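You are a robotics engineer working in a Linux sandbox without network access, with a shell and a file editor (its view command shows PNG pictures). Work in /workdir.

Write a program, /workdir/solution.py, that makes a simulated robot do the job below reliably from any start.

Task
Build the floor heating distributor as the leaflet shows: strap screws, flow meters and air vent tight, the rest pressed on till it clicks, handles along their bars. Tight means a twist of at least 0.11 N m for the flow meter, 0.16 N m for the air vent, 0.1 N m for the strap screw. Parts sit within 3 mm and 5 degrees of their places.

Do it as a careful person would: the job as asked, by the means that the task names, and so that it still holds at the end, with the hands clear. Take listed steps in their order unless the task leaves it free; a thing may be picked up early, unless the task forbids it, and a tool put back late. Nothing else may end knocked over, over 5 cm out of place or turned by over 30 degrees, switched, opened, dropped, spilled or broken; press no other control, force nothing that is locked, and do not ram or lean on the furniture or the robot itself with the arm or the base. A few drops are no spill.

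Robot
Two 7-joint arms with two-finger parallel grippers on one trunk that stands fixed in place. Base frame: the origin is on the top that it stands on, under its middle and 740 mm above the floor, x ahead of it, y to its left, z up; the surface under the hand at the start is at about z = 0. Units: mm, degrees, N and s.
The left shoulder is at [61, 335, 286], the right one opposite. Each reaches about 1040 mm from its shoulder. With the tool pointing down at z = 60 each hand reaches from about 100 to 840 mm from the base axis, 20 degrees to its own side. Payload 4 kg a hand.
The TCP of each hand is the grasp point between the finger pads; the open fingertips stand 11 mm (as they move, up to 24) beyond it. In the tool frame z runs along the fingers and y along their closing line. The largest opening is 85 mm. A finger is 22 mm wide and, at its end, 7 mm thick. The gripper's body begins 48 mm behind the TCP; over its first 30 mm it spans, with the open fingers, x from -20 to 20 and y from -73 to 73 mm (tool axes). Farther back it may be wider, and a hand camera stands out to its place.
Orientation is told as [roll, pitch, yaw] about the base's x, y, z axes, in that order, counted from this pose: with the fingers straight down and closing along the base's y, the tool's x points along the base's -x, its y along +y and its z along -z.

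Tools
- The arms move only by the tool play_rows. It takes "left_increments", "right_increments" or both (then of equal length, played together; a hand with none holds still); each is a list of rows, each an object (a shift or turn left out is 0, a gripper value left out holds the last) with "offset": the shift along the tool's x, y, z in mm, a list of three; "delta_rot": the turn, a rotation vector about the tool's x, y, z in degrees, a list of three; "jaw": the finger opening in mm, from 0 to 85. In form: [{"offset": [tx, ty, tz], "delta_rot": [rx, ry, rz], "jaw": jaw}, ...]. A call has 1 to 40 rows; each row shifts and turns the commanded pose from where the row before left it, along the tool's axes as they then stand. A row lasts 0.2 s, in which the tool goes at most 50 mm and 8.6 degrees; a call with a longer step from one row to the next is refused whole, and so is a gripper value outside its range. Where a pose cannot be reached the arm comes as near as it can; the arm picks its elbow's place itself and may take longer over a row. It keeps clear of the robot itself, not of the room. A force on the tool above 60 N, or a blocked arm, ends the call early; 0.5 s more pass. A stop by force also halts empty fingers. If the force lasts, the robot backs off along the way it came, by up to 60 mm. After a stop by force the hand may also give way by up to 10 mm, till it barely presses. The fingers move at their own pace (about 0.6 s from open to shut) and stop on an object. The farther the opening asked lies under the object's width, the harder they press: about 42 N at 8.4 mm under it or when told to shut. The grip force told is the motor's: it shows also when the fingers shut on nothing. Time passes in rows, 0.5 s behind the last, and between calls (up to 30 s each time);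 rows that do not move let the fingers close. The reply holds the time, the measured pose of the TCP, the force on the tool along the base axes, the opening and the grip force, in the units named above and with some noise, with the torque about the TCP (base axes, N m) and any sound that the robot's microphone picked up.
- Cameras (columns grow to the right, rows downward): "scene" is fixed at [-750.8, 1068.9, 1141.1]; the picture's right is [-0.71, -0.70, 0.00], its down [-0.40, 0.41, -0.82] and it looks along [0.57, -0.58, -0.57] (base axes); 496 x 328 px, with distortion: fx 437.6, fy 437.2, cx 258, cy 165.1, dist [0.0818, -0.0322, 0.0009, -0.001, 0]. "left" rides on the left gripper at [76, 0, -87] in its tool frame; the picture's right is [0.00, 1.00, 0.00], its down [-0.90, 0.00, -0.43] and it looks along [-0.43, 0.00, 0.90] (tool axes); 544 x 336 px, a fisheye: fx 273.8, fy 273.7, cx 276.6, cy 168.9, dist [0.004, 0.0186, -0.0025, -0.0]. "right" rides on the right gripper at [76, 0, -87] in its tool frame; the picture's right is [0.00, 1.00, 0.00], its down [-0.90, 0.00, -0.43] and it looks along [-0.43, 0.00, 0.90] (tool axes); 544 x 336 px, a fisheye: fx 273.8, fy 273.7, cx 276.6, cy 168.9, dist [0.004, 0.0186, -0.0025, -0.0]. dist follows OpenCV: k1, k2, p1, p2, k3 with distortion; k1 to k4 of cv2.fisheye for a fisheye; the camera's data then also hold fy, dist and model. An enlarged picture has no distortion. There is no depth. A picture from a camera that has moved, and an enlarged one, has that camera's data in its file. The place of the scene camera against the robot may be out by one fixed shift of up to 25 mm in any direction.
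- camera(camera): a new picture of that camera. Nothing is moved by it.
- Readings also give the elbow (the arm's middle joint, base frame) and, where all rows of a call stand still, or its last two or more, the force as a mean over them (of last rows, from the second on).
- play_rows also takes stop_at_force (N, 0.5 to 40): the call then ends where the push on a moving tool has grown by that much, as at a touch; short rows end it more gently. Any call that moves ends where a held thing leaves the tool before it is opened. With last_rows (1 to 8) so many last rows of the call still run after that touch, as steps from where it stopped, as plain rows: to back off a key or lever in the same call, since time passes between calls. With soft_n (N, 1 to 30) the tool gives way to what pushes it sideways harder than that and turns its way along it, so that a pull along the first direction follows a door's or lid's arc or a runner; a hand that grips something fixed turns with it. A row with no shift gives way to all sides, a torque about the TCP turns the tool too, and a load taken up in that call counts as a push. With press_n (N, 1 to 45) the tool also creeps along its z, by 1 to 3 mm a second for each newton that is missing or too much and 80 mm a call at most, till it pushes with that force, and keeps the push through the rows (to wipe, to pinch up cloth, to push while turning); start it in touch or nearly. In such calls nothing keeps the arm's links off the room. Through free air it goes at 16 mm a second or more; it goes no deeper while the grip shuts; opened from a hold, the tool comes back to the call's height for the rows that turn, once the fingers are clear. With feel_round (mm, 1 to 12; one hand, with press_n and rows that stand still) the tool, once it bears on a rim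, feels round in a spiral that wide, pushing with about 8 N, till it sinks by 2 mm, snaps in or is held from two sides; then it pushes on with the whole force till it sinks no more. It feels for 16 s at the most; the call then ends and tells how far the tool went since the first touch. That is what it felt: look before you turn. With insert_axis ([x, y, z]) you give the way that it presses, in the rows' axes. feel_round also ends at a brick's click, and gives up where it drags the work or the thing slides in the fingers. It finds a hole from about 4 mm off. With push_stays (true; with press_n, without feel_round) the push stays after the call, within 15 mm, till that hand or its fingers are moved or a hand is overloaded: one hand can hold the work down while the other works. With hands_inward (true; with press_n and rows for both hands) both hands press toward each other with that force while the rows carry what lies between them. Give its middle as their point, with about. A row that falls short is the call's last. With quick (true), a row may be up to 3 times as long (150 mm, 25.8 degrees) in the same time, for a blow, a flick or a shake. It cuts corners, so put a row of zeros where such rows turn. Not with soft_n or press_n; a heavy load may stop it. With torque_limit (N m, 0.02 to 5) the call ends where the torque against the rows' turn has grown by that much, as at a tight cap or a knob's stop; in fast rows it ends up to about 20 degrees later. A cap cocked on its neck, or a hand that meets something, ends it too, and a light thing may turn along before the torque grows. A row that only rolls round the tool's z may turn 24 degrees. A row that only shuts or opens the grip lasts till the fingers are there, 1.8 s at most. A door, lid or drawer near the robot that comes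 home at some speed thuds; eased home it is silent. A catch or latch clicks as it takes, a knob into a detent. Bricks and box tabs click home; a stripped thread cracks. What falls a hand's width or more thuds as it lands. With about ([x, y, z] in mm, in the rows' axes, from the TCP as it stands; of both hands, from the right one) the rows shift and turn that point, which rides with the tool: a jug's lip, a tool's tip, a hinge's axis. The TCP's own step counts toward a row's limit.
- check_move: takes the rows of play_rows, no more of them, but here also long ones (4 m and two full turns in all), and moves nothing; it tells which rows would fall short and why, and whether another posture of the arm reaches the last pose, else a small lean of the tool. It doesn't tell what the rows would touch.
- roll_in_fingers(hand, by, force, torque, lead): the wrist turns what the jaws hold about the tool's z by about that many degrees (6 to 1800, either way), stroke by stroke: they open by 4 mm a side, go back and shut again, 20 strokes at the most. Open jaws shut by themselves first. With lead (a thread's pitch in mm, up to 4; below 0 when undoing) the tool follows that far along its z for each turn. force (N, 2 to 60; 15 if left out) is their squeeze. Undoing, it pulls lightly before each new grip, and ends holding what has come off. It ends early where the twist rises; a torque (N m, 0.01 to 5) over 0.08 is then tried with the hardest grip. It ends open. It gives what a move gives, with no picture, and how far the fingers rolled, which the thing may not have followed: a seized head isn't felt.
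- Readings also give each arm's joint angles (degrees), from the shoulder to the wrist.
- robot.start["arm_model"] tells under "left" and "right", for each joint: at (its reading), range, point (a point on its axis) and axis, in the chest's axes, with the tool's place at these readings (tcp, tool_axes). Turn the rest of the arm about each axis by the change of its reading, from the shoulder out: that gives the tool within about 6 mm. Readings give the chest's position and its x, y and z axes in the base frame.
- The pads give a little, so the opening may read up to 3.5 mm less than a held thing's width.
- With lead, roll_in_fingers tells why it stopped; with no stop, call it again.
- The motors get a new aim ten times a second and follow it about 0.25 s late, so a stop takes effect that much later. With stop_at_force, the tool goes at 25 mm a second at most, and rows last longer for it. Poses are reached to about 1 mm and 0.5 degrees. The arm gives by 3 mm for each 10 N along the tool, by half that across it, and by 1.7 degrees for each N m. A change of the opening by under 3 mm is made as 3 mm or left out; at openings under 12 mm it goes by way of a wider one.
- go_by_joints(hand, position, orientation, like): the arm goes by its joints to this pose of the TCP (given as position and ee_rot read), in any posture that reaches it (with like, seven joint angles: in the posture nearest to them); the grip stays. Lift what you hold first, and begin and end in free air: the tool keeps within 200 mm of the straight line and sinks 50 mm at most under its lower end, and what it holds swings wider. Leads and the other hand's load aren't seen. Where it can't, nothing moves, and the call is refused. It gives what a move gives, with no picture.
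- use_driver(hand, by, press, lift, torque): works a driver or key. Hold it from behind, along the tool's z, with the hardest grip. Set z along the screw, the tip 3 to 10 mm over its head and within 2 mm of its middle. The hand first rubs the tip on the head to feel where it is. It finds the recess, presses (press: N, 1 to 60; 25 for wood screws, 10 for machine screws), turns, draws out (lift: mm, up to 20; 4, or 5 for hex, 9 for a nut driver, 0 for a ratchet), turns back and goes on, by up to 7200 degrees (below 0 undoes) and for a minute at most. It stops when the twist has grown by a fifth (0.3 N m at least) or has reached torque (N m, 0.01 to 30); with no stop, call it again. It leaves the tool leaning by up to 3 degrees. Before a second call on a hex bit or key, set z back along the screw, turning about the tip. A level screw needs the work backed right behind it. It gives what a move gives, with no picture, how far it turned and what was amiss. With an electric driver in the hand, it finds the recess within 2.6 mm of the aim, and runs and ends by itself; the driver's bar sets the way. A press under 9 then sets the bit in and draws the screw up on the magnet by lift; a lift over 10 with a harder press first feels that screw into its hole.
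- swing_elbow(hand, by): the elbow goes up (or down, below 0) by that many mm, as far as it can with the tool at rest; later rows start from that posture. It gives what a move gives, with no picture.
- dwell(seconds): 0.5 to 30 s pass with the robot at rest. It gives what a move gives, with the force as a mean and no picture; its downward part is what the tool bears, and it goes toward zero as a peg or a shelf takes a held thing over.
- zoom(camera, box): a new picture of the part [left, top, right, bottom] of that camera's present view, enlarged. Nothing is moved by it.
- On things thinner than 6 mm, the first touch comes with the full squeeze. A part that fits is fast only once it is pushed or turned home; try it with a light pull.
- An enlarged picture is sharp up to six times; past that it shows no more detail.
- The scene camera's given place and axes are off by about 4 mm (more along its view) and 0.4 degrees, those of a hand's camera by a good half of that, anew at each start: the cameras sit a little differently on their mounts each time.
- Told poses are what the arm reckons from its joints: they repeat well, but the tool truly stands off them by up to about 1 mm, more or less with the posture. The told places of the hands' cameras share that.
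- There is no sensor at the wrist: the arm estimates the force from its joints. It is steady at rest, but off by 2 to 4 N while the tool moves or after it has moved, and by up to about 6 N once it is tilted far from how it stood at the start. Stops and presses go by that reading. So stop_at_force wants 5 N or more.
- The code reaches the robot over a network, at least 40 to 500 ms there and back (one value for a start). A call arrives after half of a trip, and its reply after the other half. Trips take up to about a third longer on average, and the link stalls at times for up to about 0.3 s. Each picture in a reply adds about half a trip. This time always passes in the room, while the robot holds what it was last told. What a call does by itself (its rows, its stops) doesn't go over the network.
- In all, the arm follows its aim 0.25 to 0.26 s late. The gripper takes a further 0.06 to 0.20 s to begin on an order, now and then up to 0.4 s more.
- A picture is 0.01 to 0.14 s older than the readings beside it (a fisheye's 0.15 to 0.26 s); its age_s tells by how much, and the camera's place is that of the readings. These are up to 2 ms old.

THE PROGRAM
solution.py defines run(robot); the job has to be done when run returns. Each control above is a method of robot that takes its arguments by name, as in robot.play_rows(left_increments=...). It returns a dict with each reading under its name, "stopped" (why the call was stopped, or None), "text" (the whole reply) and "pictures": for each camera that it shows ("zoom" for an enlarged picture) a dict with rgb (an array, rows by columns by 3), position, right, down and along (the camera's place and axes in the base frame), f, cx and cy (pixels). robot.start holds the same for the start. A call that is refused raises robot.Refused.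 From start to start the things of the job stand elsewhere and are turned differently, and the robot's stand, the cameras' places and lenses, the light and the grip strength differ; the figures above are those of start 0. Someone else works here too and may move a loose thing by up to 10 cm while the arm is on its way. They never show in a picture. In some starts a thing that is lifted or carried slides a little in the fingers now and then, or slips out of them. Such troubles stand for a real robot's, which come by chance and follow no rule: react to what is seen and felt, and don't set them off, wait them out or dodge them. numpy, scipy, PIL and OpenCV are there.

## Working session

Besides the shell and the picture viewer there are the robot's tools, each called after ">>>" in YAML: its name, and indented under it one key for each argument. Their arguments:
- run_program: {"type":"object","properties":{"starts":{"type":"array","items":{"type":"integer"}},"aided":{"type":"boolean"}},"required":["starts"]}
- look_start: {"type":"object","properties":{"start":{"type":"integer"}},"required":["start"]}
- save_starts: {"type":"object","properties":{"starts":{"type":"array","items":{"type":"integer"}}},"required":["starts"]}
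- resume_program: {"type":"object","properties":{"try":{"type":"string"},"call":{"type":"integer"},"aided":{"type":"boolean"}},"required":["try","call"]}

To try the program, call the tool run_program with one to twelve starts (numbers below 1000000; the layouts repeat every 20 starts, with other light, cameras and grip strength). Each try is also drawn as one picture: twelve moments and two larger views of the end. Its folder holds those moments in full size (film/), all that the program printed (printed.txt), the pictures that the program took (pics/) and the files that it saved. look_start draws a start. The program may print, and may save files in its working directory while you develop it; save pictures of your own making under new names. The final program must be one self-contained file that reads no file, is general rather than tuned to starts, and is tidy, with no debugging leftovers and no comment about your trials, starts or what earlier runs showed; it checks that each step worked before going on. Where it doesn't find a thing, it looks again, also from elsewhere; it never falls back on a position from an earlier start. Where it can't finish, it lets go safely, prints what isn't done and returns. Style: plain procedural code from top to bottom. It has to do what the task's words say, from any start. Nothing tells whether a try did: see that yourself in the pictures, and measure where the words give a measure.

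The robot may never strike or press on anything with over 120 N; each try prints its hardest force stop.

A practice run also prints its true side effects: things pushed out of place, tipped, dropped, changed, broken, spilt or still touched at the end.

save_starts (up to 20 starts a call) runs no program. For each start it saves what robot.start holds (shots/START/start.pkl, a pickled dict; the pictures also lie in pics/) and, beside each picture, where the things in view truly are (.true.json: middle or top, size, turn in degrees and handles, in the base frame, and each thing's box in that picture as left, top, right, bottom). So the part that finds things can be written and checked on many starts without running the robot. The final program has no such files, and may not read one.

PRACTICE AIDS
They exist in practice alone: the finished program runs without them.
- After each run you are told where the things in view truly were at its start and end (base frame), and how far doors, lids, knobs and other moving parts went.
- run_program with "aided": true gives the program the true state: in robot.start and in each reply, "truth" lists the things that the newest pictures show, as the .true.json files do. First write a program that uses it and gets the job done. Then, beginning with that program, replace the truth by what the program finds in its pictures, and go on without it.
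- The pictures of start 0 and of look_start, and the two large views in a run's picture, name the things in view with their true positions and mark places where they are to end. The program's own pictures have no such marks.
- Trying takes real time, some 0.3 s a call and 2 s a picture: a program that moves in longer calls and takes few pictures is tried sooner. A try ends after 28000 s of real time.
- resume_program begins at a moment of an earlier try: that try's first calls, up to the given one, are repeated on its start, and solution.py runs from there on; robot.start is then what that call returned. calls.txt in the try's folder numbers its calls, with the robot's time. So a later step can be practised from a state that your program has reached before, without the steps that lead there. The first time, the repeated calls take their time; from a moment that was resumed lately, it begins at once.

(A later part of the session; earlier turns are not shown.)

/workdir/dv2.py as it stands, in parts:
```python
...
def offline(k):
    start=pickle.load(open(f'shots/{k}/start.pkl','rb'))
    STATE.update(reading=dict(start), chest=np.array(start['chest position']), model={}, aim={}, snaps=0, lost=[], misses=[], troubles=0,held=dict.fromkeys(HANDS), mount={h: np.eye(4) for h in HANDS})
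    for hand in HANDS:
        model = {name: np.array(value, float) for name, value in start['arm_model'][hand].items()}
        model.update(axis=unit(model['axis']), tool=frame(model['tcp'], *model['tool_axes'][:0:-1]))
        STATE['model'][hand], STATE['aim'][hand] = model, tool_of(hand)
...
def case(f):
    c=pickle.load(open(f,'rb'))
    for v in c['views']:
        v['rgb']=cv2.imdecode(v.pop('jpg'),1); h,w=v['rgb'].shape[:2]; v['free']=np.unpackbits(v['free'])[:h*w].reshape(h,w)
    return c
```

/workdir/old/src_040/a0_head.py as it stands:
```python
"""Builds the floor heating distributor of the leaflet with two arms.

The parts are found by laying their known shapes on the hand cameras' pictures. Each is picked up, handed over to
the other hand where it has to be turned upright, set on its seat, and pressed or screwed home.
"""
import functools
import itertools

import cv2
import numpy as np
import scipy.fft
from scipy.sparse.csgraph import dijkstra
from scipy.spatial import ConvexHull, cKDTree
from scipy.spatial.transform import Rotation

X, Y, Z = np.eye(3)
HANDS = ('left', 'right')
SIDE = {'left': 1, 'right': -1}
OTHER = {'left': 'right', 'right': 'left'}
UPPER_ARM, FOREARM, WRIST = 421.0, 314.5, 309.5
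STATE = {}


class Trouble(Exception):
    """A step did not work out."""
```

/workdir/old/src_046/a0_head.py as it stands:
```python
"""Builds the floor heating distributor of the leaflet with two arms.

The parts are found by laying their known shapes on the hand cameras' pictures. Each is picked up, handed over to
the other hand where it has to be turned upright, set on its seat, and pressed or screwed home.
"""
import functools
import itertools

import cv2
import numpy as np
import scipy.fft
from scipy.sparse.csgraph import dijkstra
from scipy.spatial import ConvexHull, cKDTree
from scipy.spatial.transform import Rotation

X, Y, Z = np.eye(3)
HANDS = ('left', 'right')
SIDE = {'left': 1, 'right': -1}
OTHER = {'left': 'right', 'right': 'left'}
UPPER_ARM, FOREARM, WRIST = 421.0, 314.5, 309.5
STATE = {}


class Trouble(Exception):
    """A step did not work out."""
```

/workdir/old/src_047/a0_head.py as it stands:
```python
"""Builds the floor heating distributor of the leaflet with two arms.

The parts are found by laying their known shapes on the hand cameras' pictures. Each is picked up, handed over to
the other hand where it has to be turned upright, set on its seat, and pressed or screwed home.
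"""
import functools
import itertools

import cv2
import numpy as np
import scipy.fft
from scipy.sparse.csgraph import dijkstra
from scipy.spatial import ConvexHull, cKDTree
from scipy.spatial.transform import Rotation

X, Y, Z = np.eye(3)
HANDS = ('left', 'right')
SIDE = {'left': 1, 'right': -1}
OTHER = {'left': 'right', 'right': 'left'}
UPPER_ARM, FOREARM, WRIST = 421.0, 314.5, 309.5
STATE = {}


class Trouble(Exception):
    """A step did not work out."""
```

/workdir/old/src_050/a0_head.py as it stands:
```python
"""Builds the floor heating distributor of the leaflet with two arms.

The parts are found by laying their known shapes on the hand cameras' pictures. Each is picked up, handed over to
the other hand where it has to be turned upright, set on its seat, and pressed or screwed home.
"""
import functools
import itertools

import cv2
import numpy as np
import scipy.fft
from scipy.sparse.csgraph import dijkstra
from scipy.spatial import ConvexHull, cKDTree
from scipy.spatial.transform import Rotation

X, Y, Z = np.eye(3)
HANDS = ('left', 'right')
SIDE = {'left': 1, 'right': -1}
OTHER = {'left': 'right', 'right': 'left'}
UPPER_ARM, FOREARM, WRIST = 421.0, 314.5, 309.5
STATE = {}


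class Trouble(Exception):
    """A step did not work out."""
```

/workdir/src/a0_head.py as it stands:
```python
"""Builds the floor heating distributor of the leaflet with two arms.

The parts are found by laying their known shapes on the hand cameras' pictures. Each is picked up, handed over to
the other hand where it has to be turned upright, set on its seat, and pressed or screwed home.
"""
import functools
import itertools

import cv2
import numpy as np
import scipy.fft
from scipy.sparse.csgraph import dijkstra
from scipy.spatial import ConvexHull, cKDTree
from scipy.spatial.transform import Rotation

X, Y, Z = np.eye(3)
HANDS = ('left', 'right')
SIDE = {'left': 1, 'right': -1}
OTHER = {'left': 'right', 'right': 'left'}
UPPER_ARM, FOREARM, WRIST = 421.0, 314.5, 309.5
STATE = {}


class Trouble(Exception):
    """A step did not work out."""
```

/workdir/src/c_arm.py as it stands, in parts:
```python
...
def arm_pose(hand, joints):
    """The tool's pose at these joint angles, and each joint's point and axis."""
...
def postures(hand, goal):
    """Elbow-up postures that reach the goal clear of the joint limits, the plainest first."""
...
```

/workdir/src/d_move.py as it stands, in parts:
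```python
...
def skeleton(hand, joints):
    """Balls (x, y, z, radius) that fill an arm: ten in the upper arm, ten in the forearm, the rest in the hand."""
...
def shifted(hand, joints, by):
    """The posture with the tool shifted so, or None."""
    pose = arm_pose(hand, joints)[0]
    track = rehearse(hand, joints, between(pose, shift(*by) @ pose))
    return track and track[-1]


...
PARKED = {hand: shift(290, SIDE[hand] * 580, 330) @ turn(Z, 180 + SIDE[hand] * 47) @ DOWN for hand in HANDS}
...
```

View /workdir/runs/051_start1021/film.png

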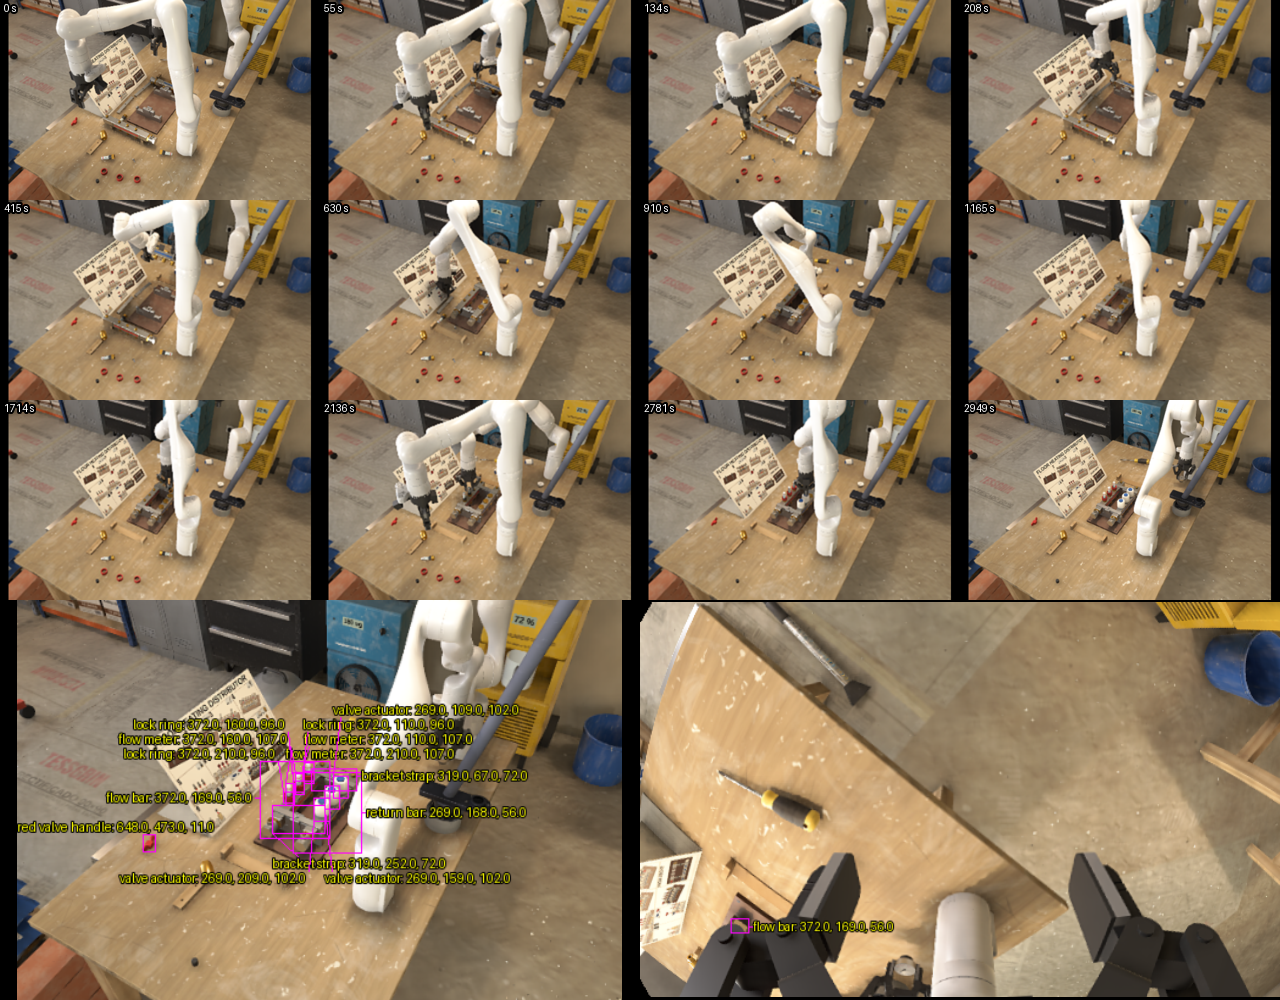

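```bash
cd /workdir && grep -n "meet the other arm\|meet the" runs/0[345]*/log.txt | cut -c1-220 | awk -F: '{print $1}' | sort | uniq -c; sed -n '1098,1118p' runs/051_start1021/calls.txt | cut -c1-330; grep -n "#110[0-9]\|#111[0-3]" runs/051_start1021/log.txt | cut -c1-200; cat devlog.py | head -60; cat dv2.py
```

```text
      1 runs/040_start403/log.txt
      5 runs/045_start403/log.txt
      5 runs/045_start557/log.txt
      5 runs/045_start558/log.txt
     20 runs/051_start1021/log.txt
1098 2896.5 s play_rows
1099 2899.4 s go_by_joints
1100 2900.3 s play_rows
1101 2900.5 s zoom
1102 2902.3 s play_rows
1103 2904.6 s go_by_joints
1104 2906.2 s play_rows
1105 2907.1 s play_rows
1106 2907.3 s zoom
1107 2909.2 s play_rows
1108 2912.3 s play_rows
1109 2913.6 s play_rows
1110 2915.5 s play_rows
1111 2916.4 s play_rows
1112 2916.7 s zoom
1113 2917.8 s play_rows
1114 2918.8 s play_rows
1115 2919.7 s play_rows
1116 2920.6 s play_rows
1117 2921.5 s play_rows
1118 2923.1 s play_rows
351:2900 #1101   measure thermometer [79.0, -191.5, 13.3] 0.85 0.77 
352:2900 #1101 pick thermometer left [79.0, -192.0, 13.0] cost 0.1 tilt 0 True 0
353:2907 #1106   flat 0.76 propped 0.76 [-0.1, 0.1, -0.4] 0.4
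354:2907 #1106   measure thermometer [78.8, -191.8, 13.3] 0.74 0.76 
355:2914 #1109   grip left 39.9 of 40
356:2916 #1112   hold thermometer moved 0.5 edges 0.71 w 39.9 [-0.2, 0.3, 0.6][0.0, -0.3, 0.0] 
357:2918 #1113     > play_rows {} left hand out of reach, approached as far as the arm can: row 1 (row 1: the arm would meet the other arm; short by 5.0 mm and 0.0 degrees)


import pickle, time, os
_N = [0, 0]
_LOG = open('log.txt', 'a') if __name__ != '__main__' else None
def log(*a, quiet=False):
    line = '%.0f #%d ' % (STATE['reading']['time'], _N[0]) + ' '.join(str(x.tolist() if isinstance(x, np.ndarray) else x) for x in a)
    if a[0] == 'end': line += ' cpu %.0f rss %.0f' % (time.process_time(), __import__('resource').getrusage(0).ru_maxrss / 1024)
    if _LOG: _LOG.write(line + '\n'); _LOG.flush()
    else: print(line)
def log_call(control, arguments, reply):
    _N[0] += 1
    extra = [l for l in reply['text'].splitlines() if not l.startswith(('time', 'left_', 'right_', 'chest')) and 'joints allow' not in l]
    extra = [l.replace('the force on the tool changed by as much as was asked', 'touch').split('; the commanded pose')[0] for l in extra]
    if control == 'roll_in_fingers' and 'fingers rolled' not in reply: log('KEYS', list(reply))
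    if control != 'zoom' and (extra or reply['stopped']): log('    >', control, {k: v for k, v in arguments.items() if 'incr' not in k and k not in ('like', 'insert_axis')}, ' | '.join(extra)[:300])
def keep_views(name, views):
    if KEEP: pickle.dump([{**{k: v for k, v in w.items() if k not in ('maps', 'free')}, 'free': np.packbits(w['free'] > 0.5)} for w in views if w], open(name + '.pkl', 'wb'))
def draw(name, view, items):
    im = view['rgb'][:, :, ::-1].copy()
    for t in items:
        eye = apply(inverse(t['pose']), view['pose'][:3, 3]); sc = view['f'] / np.linalg.norm(eye)
        P, _ = outline(SHAPES[t['kind']], eye, 3 / sc)
        u = project(view, apply(t['pose'], P)).round().astype(int); u = u[((u >= 0) & (u < im.shape[1::-1])).all(1)]
        im[u[:, 1], u[:, 0]] = (0, 255, 0)
    _N[1] += 1
    cv2.imwrite('d%04d_%03d_%s.jpg' % (_N[0], _N[1], name.replace(' ', '_')), im, [1, 92])
def packed(w):
    return {**{k: v for k, v in w.items() if k not in ('maps', 'free', 'screens', 'rgb')}, 'free': np.packbits(w['free'] > 0.5), 'jpg': cv2.imencode('.jpg', w['rgb'], [1, 98, cv2.IMWRITE_JPEG_SAMPLING_FACTOR, cv2.IMWRITE_JPEG_SAMPLING_FACTOR_444])[1]}
def plain(t): return {k: v for k, v in t.items() if k in ('kind', 'pose', 'grasp', 'width')}
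def keep_case(name, views, part, **more):
    if KEEP: pickle.dump({'views': [packed(w) for w in views], 'part': plain(part), 'others': [plain(t) for t in standing(but=part)], 'tools': {h: tool_of(h) for h in HANDS}, **more}, open('c%04d_%s_%s.pkl' % (_N[0], name, part['kind'].replace(' ', '_')), 'wb'))
NAMES = {'bracket strap': 'strap', 'valve actuator': 'actuator', 'red valve handle': 'red handle', 'blue valve handle': 'blue handle', 'strap screw': 'screw'}
def off_truth(part):
    mid = apply(part['pose'], [-9.3, 0, -3]) if 'bar' in part['kind'] else middle_of(part)
    tr = STATE['reading'].get('truth') or []; tr = tr.get('things', []) if isinstance(tr, dict) else tr
    ts = [t for t in tr if NAMES.get(t['name'], t['name']) == part['kind']]
    if not ts: return ''
    t = min(ts, key=lambda t: np.linalg.norm(mid - t['centre']))
    if np.linalg.norm(mid - t['centre']) > 60: return ''
    return 'ERR %s tilt %.0f/%d' % ((mid - t['centre']).round().astype(int).tolist(), angle_between(part['pose'][:3, 2], Z), t['tilt'])
def change_of(part, pose, tool):
    return str((inverse(tool)[:3, :3] @ apply(pose - part['pose'], MIDDLES[part['kind']])).round(1).tolist()) + str(rotvec(inverse(tool) @ pose @ inverse(part['pose']) @ tool).round(1).tolist())
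KEEP = True
def inject(hand): return None
import pickle,glob,re,os,sys,time,json
os.chdir('/workdir')
for f in ['src/a0_head.py','src/a_geom.py','src/a1_parts.py','src/a2_hand.py']+sorted(glob.glob('src/[b-z]*.py')): exec(compile(open(f).read(),f,'exec'))
def views_of(run,name='small'):
    vs=pickle.load(open(f'{run}/{name}.pkl','rb'))
    for v in vs:
        h,w=v['rgb'].shape[:2]; v['free']=np.unpackbits(v['free'])[:h*w].reshape(h,w)
    return vs
def photo_mosaic(vs,z=10,s=1.0,box=(-70,760,-790,790)):
    xs=np.arange(box[1],box[0],-1/s); ys=np.arange(box[3],box[2],-1/s); P=np.dstack([*np.meshgrid(xs,ys,indexing='ij'),np.full((len(xs),len(ys)),z)])
    out=np.zeros(P.shape,np.uint8); best=np.full(P.shape[:2],1e9)
    for v in vs:
        u=project(v,P).astype(np.float32); c=on_plane(v,[272,272],z)[0]
        d=np.abs(P[...,:2]-c[:2]).max(2)+1e3*(cv2.remap(v['free'],u,None,1)<0.99); m=d<best
        out[m]=cv2.remap(v['rgb'],u,None,1)[m]; best[m]=d[m]
    return out[:,:,::-1].copy()
def overlay(view,items,s=1,gain=1.1,colour=(0,255,0)):
    im=cv2.resize(np.clip(view['rgb'][:,:,::-1]*gain,0,255).astype(np.uint8),None,fx=s,fy=s)
    for shape,pose in items:
        eye=apply(inverse(pose),view['pose'][:3,3]); sc=view['f']/np.linalg.norm(eye)
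        P,_=outline(shape,eye,3/sc/s)
        for u in project(view,apply(pose,P)):
            x,y=((u+0.5)*s-0.5).round().astype(int)
            if 0<=x<im.shape[1] and 0<=y<im.shape[0]: im[y,x]=colour
    return im
def sheet(ims,cols,out):
    H=max(i.shape[0] for i in ims);W=max(i.shape[1] for i in ims); M=np.zeros((-(-len(ims)//cols)*H,cols*W,3),np.uint8)
    for k,i in enumerate(ims): M[k//cols*H:k//cols*H+i.shape[0],k%cols*W:k%cols*W+i.shape[1]]=i
    cv2.imwrite(out,M)
RUNS={int(d.split('start')[1])%20:d for d in sorted(glob.glob('runs/03[123]_start*')) if os.path.exists(d+'/small.pkl')}
NAMES={'bracket strap':'strap','valve actuator':'actuator','red valve handle':'red handle','blue valve handle':'blue handle','strap screw':'screw'}
def truth_of(k):
    out=[]
    for f in glob.glob(f'shots/{k}/pics/*.true.json'):
        for t in json.load(open(f))['things']:
            kind=NAMES.get(t['name'],t['name'])
            if kind not in SHAPES or any(o[0]==kind and np.linalg.norm(np.subtract(o[2]['centre'],t['centre']))<3 for o in out): continue
            c=corners_of(SHAPES[kind]); mid=(c.min(0)+c.max(0))/2
            if 'bar' in kind: mid=np.array([-9.3,0,-3]); R=turn(Z,t['yaw'])@turn(X,t['tilt'])
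            else: R=turn(Z,t['yaw'])@turn(Y,t['tilt'])
            out.append((kind,shift(*t['centre'])@R@shift(*-mid),t))
    return out
def log(*a,quiet=False): print(*a)
def draw(*a): pass
def offline(k):
    start=pickle.load(open(f'shots/{k}/start.pkl','rb'))
    STATE.update(reading=dict(start), chest=np.array(start['chest position']), model={}, aim={}, snaps=0, lost=[], misses=[], troubles=0,held=dict.fromkeys(HANDS), mount={h: np.eye(4) for h in HANDS})
    for hand in HANDS:
        model = {name: np.array(value, float) for name, value in start['arm_model'][hand].items()}
        model.update(axis=unit(model['axis']), tool=frame(model['tcp'], *model['tool_axes'][:0:-1]))
        STATE['model'][hand], STATE['aim'][hand] = model, tool_of(hand)
def inject(hand): return None
def keep_case(*a,**k): pass
def off_truth(p): return ''
def change_of(part, pose, tool):
    return str((inverse(tool)[:3, :3] @ apply(pose - part['pose'], MIDDLES[part['kind']])).round(1).tolist()) + str(rotvec(inverse(tool) @ pose @ inverse(part['pose']) @ tool).round(1).tolist())
def case(f):
    c=pickle.load(open(f,'rb'))
    for v in c['views']:
        v['rgb']=cv2.imdecode(v.pop('jpg'),1); h,w=v['rgb'].shape[:2]; v['free']=np.unpackbits(v['free'])[:h*w].reshape(h,w)
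    return c
```

```bash
cd /workdir && for r in 040_start403 045_start403 045_start557 045_start558; do echo == $r; grep -B3 -A2 "meet the other" runs/$r/log.txt | cut -c1-220 | uniq -f2 | head -12; done; cat > tmp/q.py <<'E'
exec(open('/workdir/dv2.py').read())
np.set_printoptions(suppress=True,precision=1,linewidth=200)
offline(1)
c=case(glob.glob('runs/051_start1021/c1112*')[0])
print(c['tools']['left'],c['tools']['right'],sep='\n')
q=np.array([87.8, 42.6, 0.0, 88.6, -0.1, 48.7, -27.8]); qr=next(postures('right',PARKED['right'])); print(qr)
for dz in (-20,0,20,50,100,150):
    ql=shifted('left',q,(0,0,dz)) if dz else q
    a,b=skeleton('left',ql),skeleton('right',qr)
    d=np.linalg.norm(a[:,None,:3]-b[:,:3],axis=2)-a[:,None,3]-b[:,3]
    i,j=np.unravel_index(d.argmin(),d.shape); print(dz,d.min().round(1),i,j,a[i],b[j])
print(arm_pose('left',q)[1]); print(arm_pose('right',qr)[1])
print(STATE['model']['right']['range'])
E
python tmp/q.py
```

```text
== 040_start403
== 045_start403
== 045_start557
== 045_start558
[[   0.5   -0.9   -0.    79. ]
 [  -0.9   -0.5   -0.  -191.4]
 [   0.     0.    -1.    54. ]
 [   0.     0.     0.     1. ]]
[[   0.7   -0.7    0.   289.3]
 [  -0.7   -0.7    0.  -579.9]
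 [  -0.    -0.    -1.   330.3]
 [   0.     0.     0.     1. ]]
[-47.6   4.4   0.   97.7   0.   77.9   0.6]
-20 39.3 30 0 [ 111.  -247.4  184.3   50. ] [  55.9 -333.8  285.9   55. ]
0 25.8 30 0 [ 111.  -247.7  204.2   50. ] [  55.9 -333.8  285.9   55. ]
20 14.6 30 0 [ 111.  -247.3  224.2   50. ] [  55.9 -333.8  285.9   55. ]
50 2.0 30 0 [ 111.  -247.7  254.2   50. ] [  55.9 -333.8  285.9   55. ]
100 -1.2 30 0 [ 111.  -247.7  304.2   50. ] [  55.9 -333.8  285.9   55. ]
150 0.4 30 1 [ 111.  -247.7  354.2   50. ] [  58.3 -336.5  332.5   55. ]
[[  59.9  329.8  157.6]
 [  65.3  330.   285.9]
 [  77.2  188.   440.8]
 [  76.2   45.5  595.6]
 [  75.9 -111.5  458.4]
 [  78.8 -191.2  388.6]
 [  78.4 -191.5  221.1]]
[[  59.9 -330.2  157.6]
 [  55.9 -333.8  285.9]
 [  62.1 -350.   495.7]
 [  77.8 -357.7  705.4]
 [ 219.9 -503.8  661.7]
 [ 289.8 -580.2  639.5]
 [ 290.  -580.   472. ]]
[[-175.  175.]
 [-126.  126.]
 [-175.  175.]
 [   2.  145.]
 [-175.  175.]
 [-117.  117.]
 [-175.  175.]]
```

```bash
cd /workdir && grep -h "out of reach" runs/04[05-9]*/log.txt runs/05*/log.txt | sed 's/.*approached as far as the arm can: //; s/[0-9]\+\.[0-9]//g; s/row [0-9]*//g' | sort | uniq -c | sort -rn | head; for r in 040_start403 045_start557; do echo == $r; grep -B3 -A2 "meet the" runs/$r/log.txt | cut -c1-220 | uniq -f2 | head -8; done; echo; grep -h "trouble\|REFUSED\|STRAY\|aside\|short " runs/051*/log.txt | grep -v "^29[2-4]" | cut -c1-170; grep -B12 -A6 "no free way" runs/051_start1016/log.txt | cut -c1-200
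```

```text
     20  (: the arm would meet the other arm; short by  mm and  degrees)
     16  (: the arm would meet the robot's body; short by  mm and  degrees)
      5  (: joint 6 at its end (1 is at the shoulder); short by  mm and  degrees)
      1 
== 040_start403
2848 #1156   flat 0.24 propped 0.30 [0.9, -0.1, 0.1] 7.4
2848 #1156   measure air vent [140.7, 342.7, 16.0] 0.57 0.24 
2856 #1159   grip left 31.5 of 32
2858 #1160     > play_rows {} left hand out of reach, approached as far as the arm can: row 6 (row 6: the arm would meet the robot's body; short by 3.0 mm and 0.0 degrees)
2859 #1162   hold air vent moved 6.4 edges 0.16 w 30.9 [2.5, -0.2, 2.4][-0.0, -1.7, 0.0] 
2870 #1167   both air vent [3.6, 0.4, 14.9][-0.0, 6.6, 0.0] 0.32 0.13 2 
== 045_start557
675 #353   measure blue handle [176.2, -246.6, 10.5] 0.82 0.72 ERR [-2, 0, -1] tilt 0/0
682 #356   grip left 18.0 of 18
684 #359   hold blue handle moved 0.4 edges 0.68 w 18.0 [-0.9, -0.2, 1.3][-0.0, 0.1, 0.0] ERR [-2, 0, 0] tilt 0/0
696 #364     > play_rows {} left hand out of reach, approached as far as the arm can: row 8 (row 8: the arm would meet the robot's body; short by 4.0 mm and 3.0 degrees)
697 #365     > play_rows {} left hand out of reach, approached as far as the arm can: row 1 (row 1: the arm would meet the robot's body; short by 8.0 mm and 5.0 degrees)
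700 #368 short left [-1.1, -1.1, -15.8] 15.924447614078902 [101.9, 55.8, -4.1, 74.0, 45.0, 117.2, -141.1] [-2.4, 0.4, -3.2]
700 #368 no travel the left hand fell short

1191 #459 aside screw [400.0, 160.0, 29.0]
1655 #564 REFUSED left 2 [24.0, 25.0, -3.0, 116.0, 62.0, -5.0, 20.0] [-21.0, 20.0, 2.0, 132.0, 129.0, -62.0, -28.0]
2750 #957 aside actuator [316.0, 180.0, 31.0]
3421 #1228 aside blue handle [163.0, 45.0, 36.0]
1303 #546 REFUSED right 2 [48.0, 37.0, -1.0, 93.0, 109.0, -31.0, 9.0] [47.0, 33.0, -1.0, 95.0, 55.0, 12.0, 8.0]
1498 #613 REFUSED right 2 [48.0, 37.0, -0.0, 93.0, 108.0, -30.0, 9.0] [45.0, 31.0, -1.0, 98.0, 54.0, 10.0, 2.0]
2019 #810 aside lock ring [346.0, 260.0, 31.0]
641 #372 aside screw [300.0, 161.0, 26.0]
662 #383 trouble the screw is not where it was
2251 #889 REFUSED left 2 [-7.0, 9.0, 0.0, 111.0, 40.0, 38.0, -5.0] [-13.0, 20.0, 0.0, 123.0, 81.0, -6.0, -11.0]
2468 #1013 STRAY [-17.0, 0.0, -17.0, -1.0, -0.0, 0.0, 1.0] [-0.0, -2.0, 0.0, 98.0, 0.0, 83.0, 0.0]
2556 #1068 aside thermometer [161.0, -60.0, 35.0]
2878 #1200 aside cap [400.0, 160.0, 34.0]
181 #100 STRAY [-18.0, 0.0, -18.0, -0.0, 1.0, -0.0, -1.0] [-0.0, 0.0, 2.0, 119.0, 11.0, 59.0, -41.0]
344 #192 STRAY [-20.0, 0.0, -19.0, -0.0, -0.0, -0.0, 1.0] [-2.0, -2.0, 1.0, 104.0, -0.0, 70.0, 1.0]
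2918 #1169 aside blue handle [300.0, -161.0, 28.0]
180 #96 STRAY [-17.0, 0.0, -17.0, -1.0, 0.0, -0.0, 0.0] [-5.0, -0.0, 2.0, 119.0, -0.0, 53.0, 1.0]
682 #361 aside screw [148.0, 39.0, 25.0]
732 #379 STRAY [-20.0, 0.0, -19.0, -1.0, -0.0, -0.0, 1.0] [-0.0, -2.0, 0.0, 98.0, -0.0, 83.0, 0.0]
733 #380 STRAY [-20.0, 0.0, -19.0, -1.0, -0.0, -0.0, 1.0] [-0.0, -2.0, 0.0, 98.0, -0.0, 83.0, 0.0]
735 #381 STRAY [-20.0, 0.0, -19.0, -1.0, -0.0, -0.0, 1.0] [-0.0, -2.0, 0.0, 98.0, -0.0, 83.0, 0.0]
737 #382 STRAY [-20.0, 0.0, -19.0, -1.0, -0.0, -0.0, 1.0] [-0.0, -2.0, 0.0, 98.0, -0.0, 83.0, 0.0]
737 #382 trouble the right hand has no free way
799 #407 aside screw [149.0, -35.0, 25.0]
1375 #529 aside screw [148.0, 40.0, 25.0]
1426 #549 STRAY [-20.0, 0.0, -20.0, -1.0, -0.0, 0.0, 1.0] [-0.0, -2.0, 0.0, 98.0, -0.0, 83.0, 0.0]
1503 #584 REFUSED left 2 [69.0, 40.0, 23.0, 102.0, 92.0, -37.0, 19.0] [52.0, 28.0, 12.0, 114.0, 46.0, 1.0, 7.0]
2066 #711 aside flow meter [160.0, -64.0, 25.0]
152 #96 STRAY [-17.0, 0.0, -17.0, -1.0, -0.0, -0.0, 0.0] [-5.0, -0.0, 2.0, 120.0, -0.0, 53.0, 1.0]
603 #366 aside screw [171.0, 60.0, 26.0]
695 #414 REFUSED left 2 [70.0, 40.0, 24.0, 102.0, 93.0, -36.0, 17.0] [63.0, 32.0, 12.0, 99.0, 47.0, 12.0, 10.0]
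1005 #481 aside screw [160.0, 60.0, 25.0]
1105 #532 REFUSED left 2 [69.0, 40.0, 22.0, 104.0, 88.0, -36.0, 24.0] [52.0, 24.0, 11.0, 111.0, 44.0, 9.0, 9.0]
2451 #1002 REFUSED left 2 [49.0, 40.0, -6.0, 104.0, 86.0, -21.0, 34.0] [51.0, 24.0, -3.0, 105.0, 43.0, 22.0, 21.0]
981 #442 aside screw [354.0, 268.0, 31.0]
1025 #465 aside screw [148.0, -0.0, 32.0]
1882 #724 REFUSED right 2 [70.0, 33.0, 35.0, 77.0, 121.0, -57.0, -18.0] [54.0, 25.0, 18.0, 90.0, 60.0, 2.0, -5.0]
1885 #725 REFUSED right 1 [61.0, 28.0, 25.0, 84.0, 91.0, -26.0, -11.0] [54.0, 25.0, 18.0, 90.0, 60.0, 2.0, -5.0]
2473 #1014 REFUSED left 2 [60.0, 48.0, 0.0, 84.0, 112.0, -22.0, -1.0] [62.0, 36.0, 0.0, 84.0, 56.0, 25.0, -2.0]
166 #97 STRAY [-27.0, 1.0, -27.0, -1.0, 1.0, -0.0, -0.0] [41.0, -0.0, 0.0, 137.0, -0.0, 28.0, 0.0]
336 #202 aside strap [480.0, -87.0, 36.0]
639 #385 aside screw [480.0, 100.0, 31.0]
682 #407 STRAY [-19.0, 0.0, -18.0, -1.0, -0.0, 0.0, 0.0] [-0.0, -2.0, 0.0, 98.0, 0.0, 83.0, 0.0]
1763 #670 REFUSED right 2 [53.0, 41.0, 3.0, 85.0, 113.0, -31.0, 1.0] [50.0, 35.0, 1.0, 91.0, 56.0, 12.0, 3.0]
2468 #978 REFUSED left 2 [53.0, 44.0, -6.0, 94.0, 98.0, -20.0, 19.0] [55.0, 28.0, -3.0, 97.0, 49.0, 24.0, 11.0]
338 #186 STRAY [-21.0, 1.0, -22.0, -1.0, 1.0, 0.0, -1.0] [75.0, 1.0, 0.0, 103.0, -0.0, 60.0, 0.0]
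1027 #442 aside screw [151.0, 55.0, 37.0]
2354 #891 REFUSED left 2 [53.0, 51.0, -2.0, 78.0, 116.0, -26.0, -1.0] [55.0, 33.0, -1.0, 91.0, 58.0, 17.0, 1.0]
2578 #1007 REFUSED left 2 [57.0, 48.0, -4.0, 85.0, 109.0, -20.0, 5.0] [60.0, 36.0, -2.0, 85.0, 54.0, 26.0, 0.0]
2898 #1130 STRAY [16.0, -1.0, 15.0, 0.0, 1.0, 0.0, -1.0] [-0.0, -2.0, 0.0, 98.0, -0.0, 83.0, 0.0]
2913 #1138 trouble the cap has moved
180 #100 STRAY [-18.0, 1.0, -18.0, -1.0, 0.0, 0.0, 0.0] [-1.0, 0.0, 2.0, 119.0, 11.0, 59.0, -41.0]
374 #210 REFUSED left 2 [63.0, 11.0, -6.0, 117.0, -112.0, -32.0, 12.0] [48.0, 12.0, -3.0, 119.0, -95.0, -4.0, -44.0]
379 #212 REFUSED left 2 [49.0, 12.0, -3.0, 119.0, -98.0, -4.0, -41.0] [33.0, 13.0, -2.0, 120.0, -78.0, 23.0, -99.0]
396 #218 STRAY [-15.0, 1.0, -16.0, -1.0, 0.0, -0.0, -0.0] [-2.0, 0.0, 0.0, 120.0, -48.0, 72.0, -117.0]
718 #390 aside screw [164.0, 58.0, 25.0]
833 #442 REFUSED left 2 [38.0, 32.0, -11.0, 115.0, 99.0, -21.0, 29.0] [42.0, 23.0, -6.0, 113.0, 51.0, 17.0, 13.0]
1704 #605 aside flow meter [154.0, 47.0, 27.0]
2918 #1113     > play_rows {} left hand out of reach, approached as far as the arm can: row 1 (row 1: the arm would meet the other arm; short by 5.0 mm and 0.0 degrees)
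2919 #1114     > play_rows {} left hand out of reach, approached as far as the arm can: row 1 (row 1: the arm would meet the other arm; short by 4.0 mm and 0.0 degrees)
190 #96 STRAY [-17.0, 0.0, -17.0, -0.0, 0.0, 0.0, -0.0] [-5.0, -0.0, 2.0, 119.0, -0.0, 53.0, 1.0]
528 #265 REFUSED right 2 [61.0, 47.0, 6.0, 72.0, 123.0, -35.0, -18.0] [58.0, 39.0, 3.0, 68.0, 62.0, 25.0, 9.0]
532 #266 REFUSED right 1 [59.0, 43.0, 5.0, 70.0, 88.0, -6.0, -1.0] [58.0, 39.0, 3.0, 68.0, 62.0, 25.0, 9.0]
1504 #531 aside flow meter [159.0, 60.0, 31.0]
1561 #556 aside flow meter [160.0, -59.0, 27.0]
2662 #965 REFUSED left 2 [44.0, 44.0, -7.0, 96.0, 102.0, -24.0, 22.0] [48.0, 26.0, -3.0, 101.0, 51.0, 21.0, 15.0]
2812 #1034 REFUSED left 2 [49.0, 41.0, -7.0, 103.0, 86.0, -21.0, 34.0] [53.0, 27.0, -3.0, 102.0, 43.0, 23.0, 18.0]
3270 #1220 aside blue handle [342.0, -244.0, 31.0]
163 #96 STRAY [-16.0, 0.0, -16.0, -0.0, 0.0, -0.0, -0.0] [-4.0, -0.0, 3.0, 119.0, -0.0, 53.0, 1.0]
633 #367 STRAY [-19.0, 0.0, -19.0, -0.0, -0.0, -0.0, 0.0] [-0.0, -2.0, 0.0, 98.0, -0.0, 83.0, 0.0]
650 #374 aside screw [149.0, 60.0, 26.0]
761 #426 REFUSED left 2 [70.0, 40.0, 25.0, 101.0, 95.0, -37.0, 15.0] [62.0, 32.0, 12.0, 99.0, 48.0, 11.0, 10.0]
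1415 #558 aside flow meter [161.0, 59.0, 21.0]
2256 #887 aside actuator [160.0, 19.0, 40.0]
2351 #935 REFUSED left 2 [48.0, 41.0, -7.0, 103.0, 85.0, -21.0, 36.0] [48.0, 23.0, -4.0, 110.0, 42.0, 18.0, 17.0]
2696 #1131 aside air vent [377.0, 360.0, 29.0]
671 #355   flat 0.56 propped 0.56 [0.0, -0.0, -0.3] 1.8
671 #355   measure screw [373.6, 422.1, 4.6] 0.57 0.56 
679 #358   grip left 4.4 of 5
682 #361   hold screw moved 0.7 edges 0.63 w 4.4 [-0.0, -0.6, -0.5][0.0, 0.0, 0.0] 
682 #361 aside screw [148.0, 39.0, 25.0]
700 #367     > play_rows {'stop_at_force': 5} stopped in row 15 (left hand): touch
719 #375   measure screw [160.2, 40.3, 4.6] 0.51 0.33 
727 #377 pick screw right [160.0, 40.0, 5.0] cost 0.4 tilt 0 True 1
732 #379 STRAY [-20.0, 0.0, -19.0, -1.0, -0.0, -0.0, 1.0] [-0.0, -2.0, 0.0, 98.0, -0.0, 83.0, 0.0]
733 #380 STRAY [-20.0, 0.0, -19.0, -1.0, -0.0, -0.0, 1.0] [-0.0, -2.0, 0.0, 98.0, -0.0, 83.0, 0.0]
735 #381 STRAY [-20.0, 0.0, -19.0, -1.0, -0.0, -0.0, 1.0] [-0.0, -2.0, 0.0, 98.0, -0.0, 83.0, 0.0]
737 #382 STRAY [-20.0, 0.0, -19.0, -1.0, -0.0, -0.0, 1.0] [-0.0, -2.0, 0.0, 98.0, -0.0, 83.0, 0.0]
737 #382 trouble the right hand has no free way
769 #395   flat 0.45 propped 0.44 [0.1, -0.2, -0.6] 1.0
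769 #395   measure screw [160.5, 40.1, 4.6] 0.54 0.45 
769 #395 pick screw left [160.0, 40.0, 5.0] cost 0.4 tilt 0 True 1
786 #401   flat 0.48 propped 0.48 [0.0, 0.0, 0.1] 1.5
786 #401   measure screw [160.4, 40.4, 4.6] 0.4 0.48 
796 #404   grip left 4.8 of 5
```

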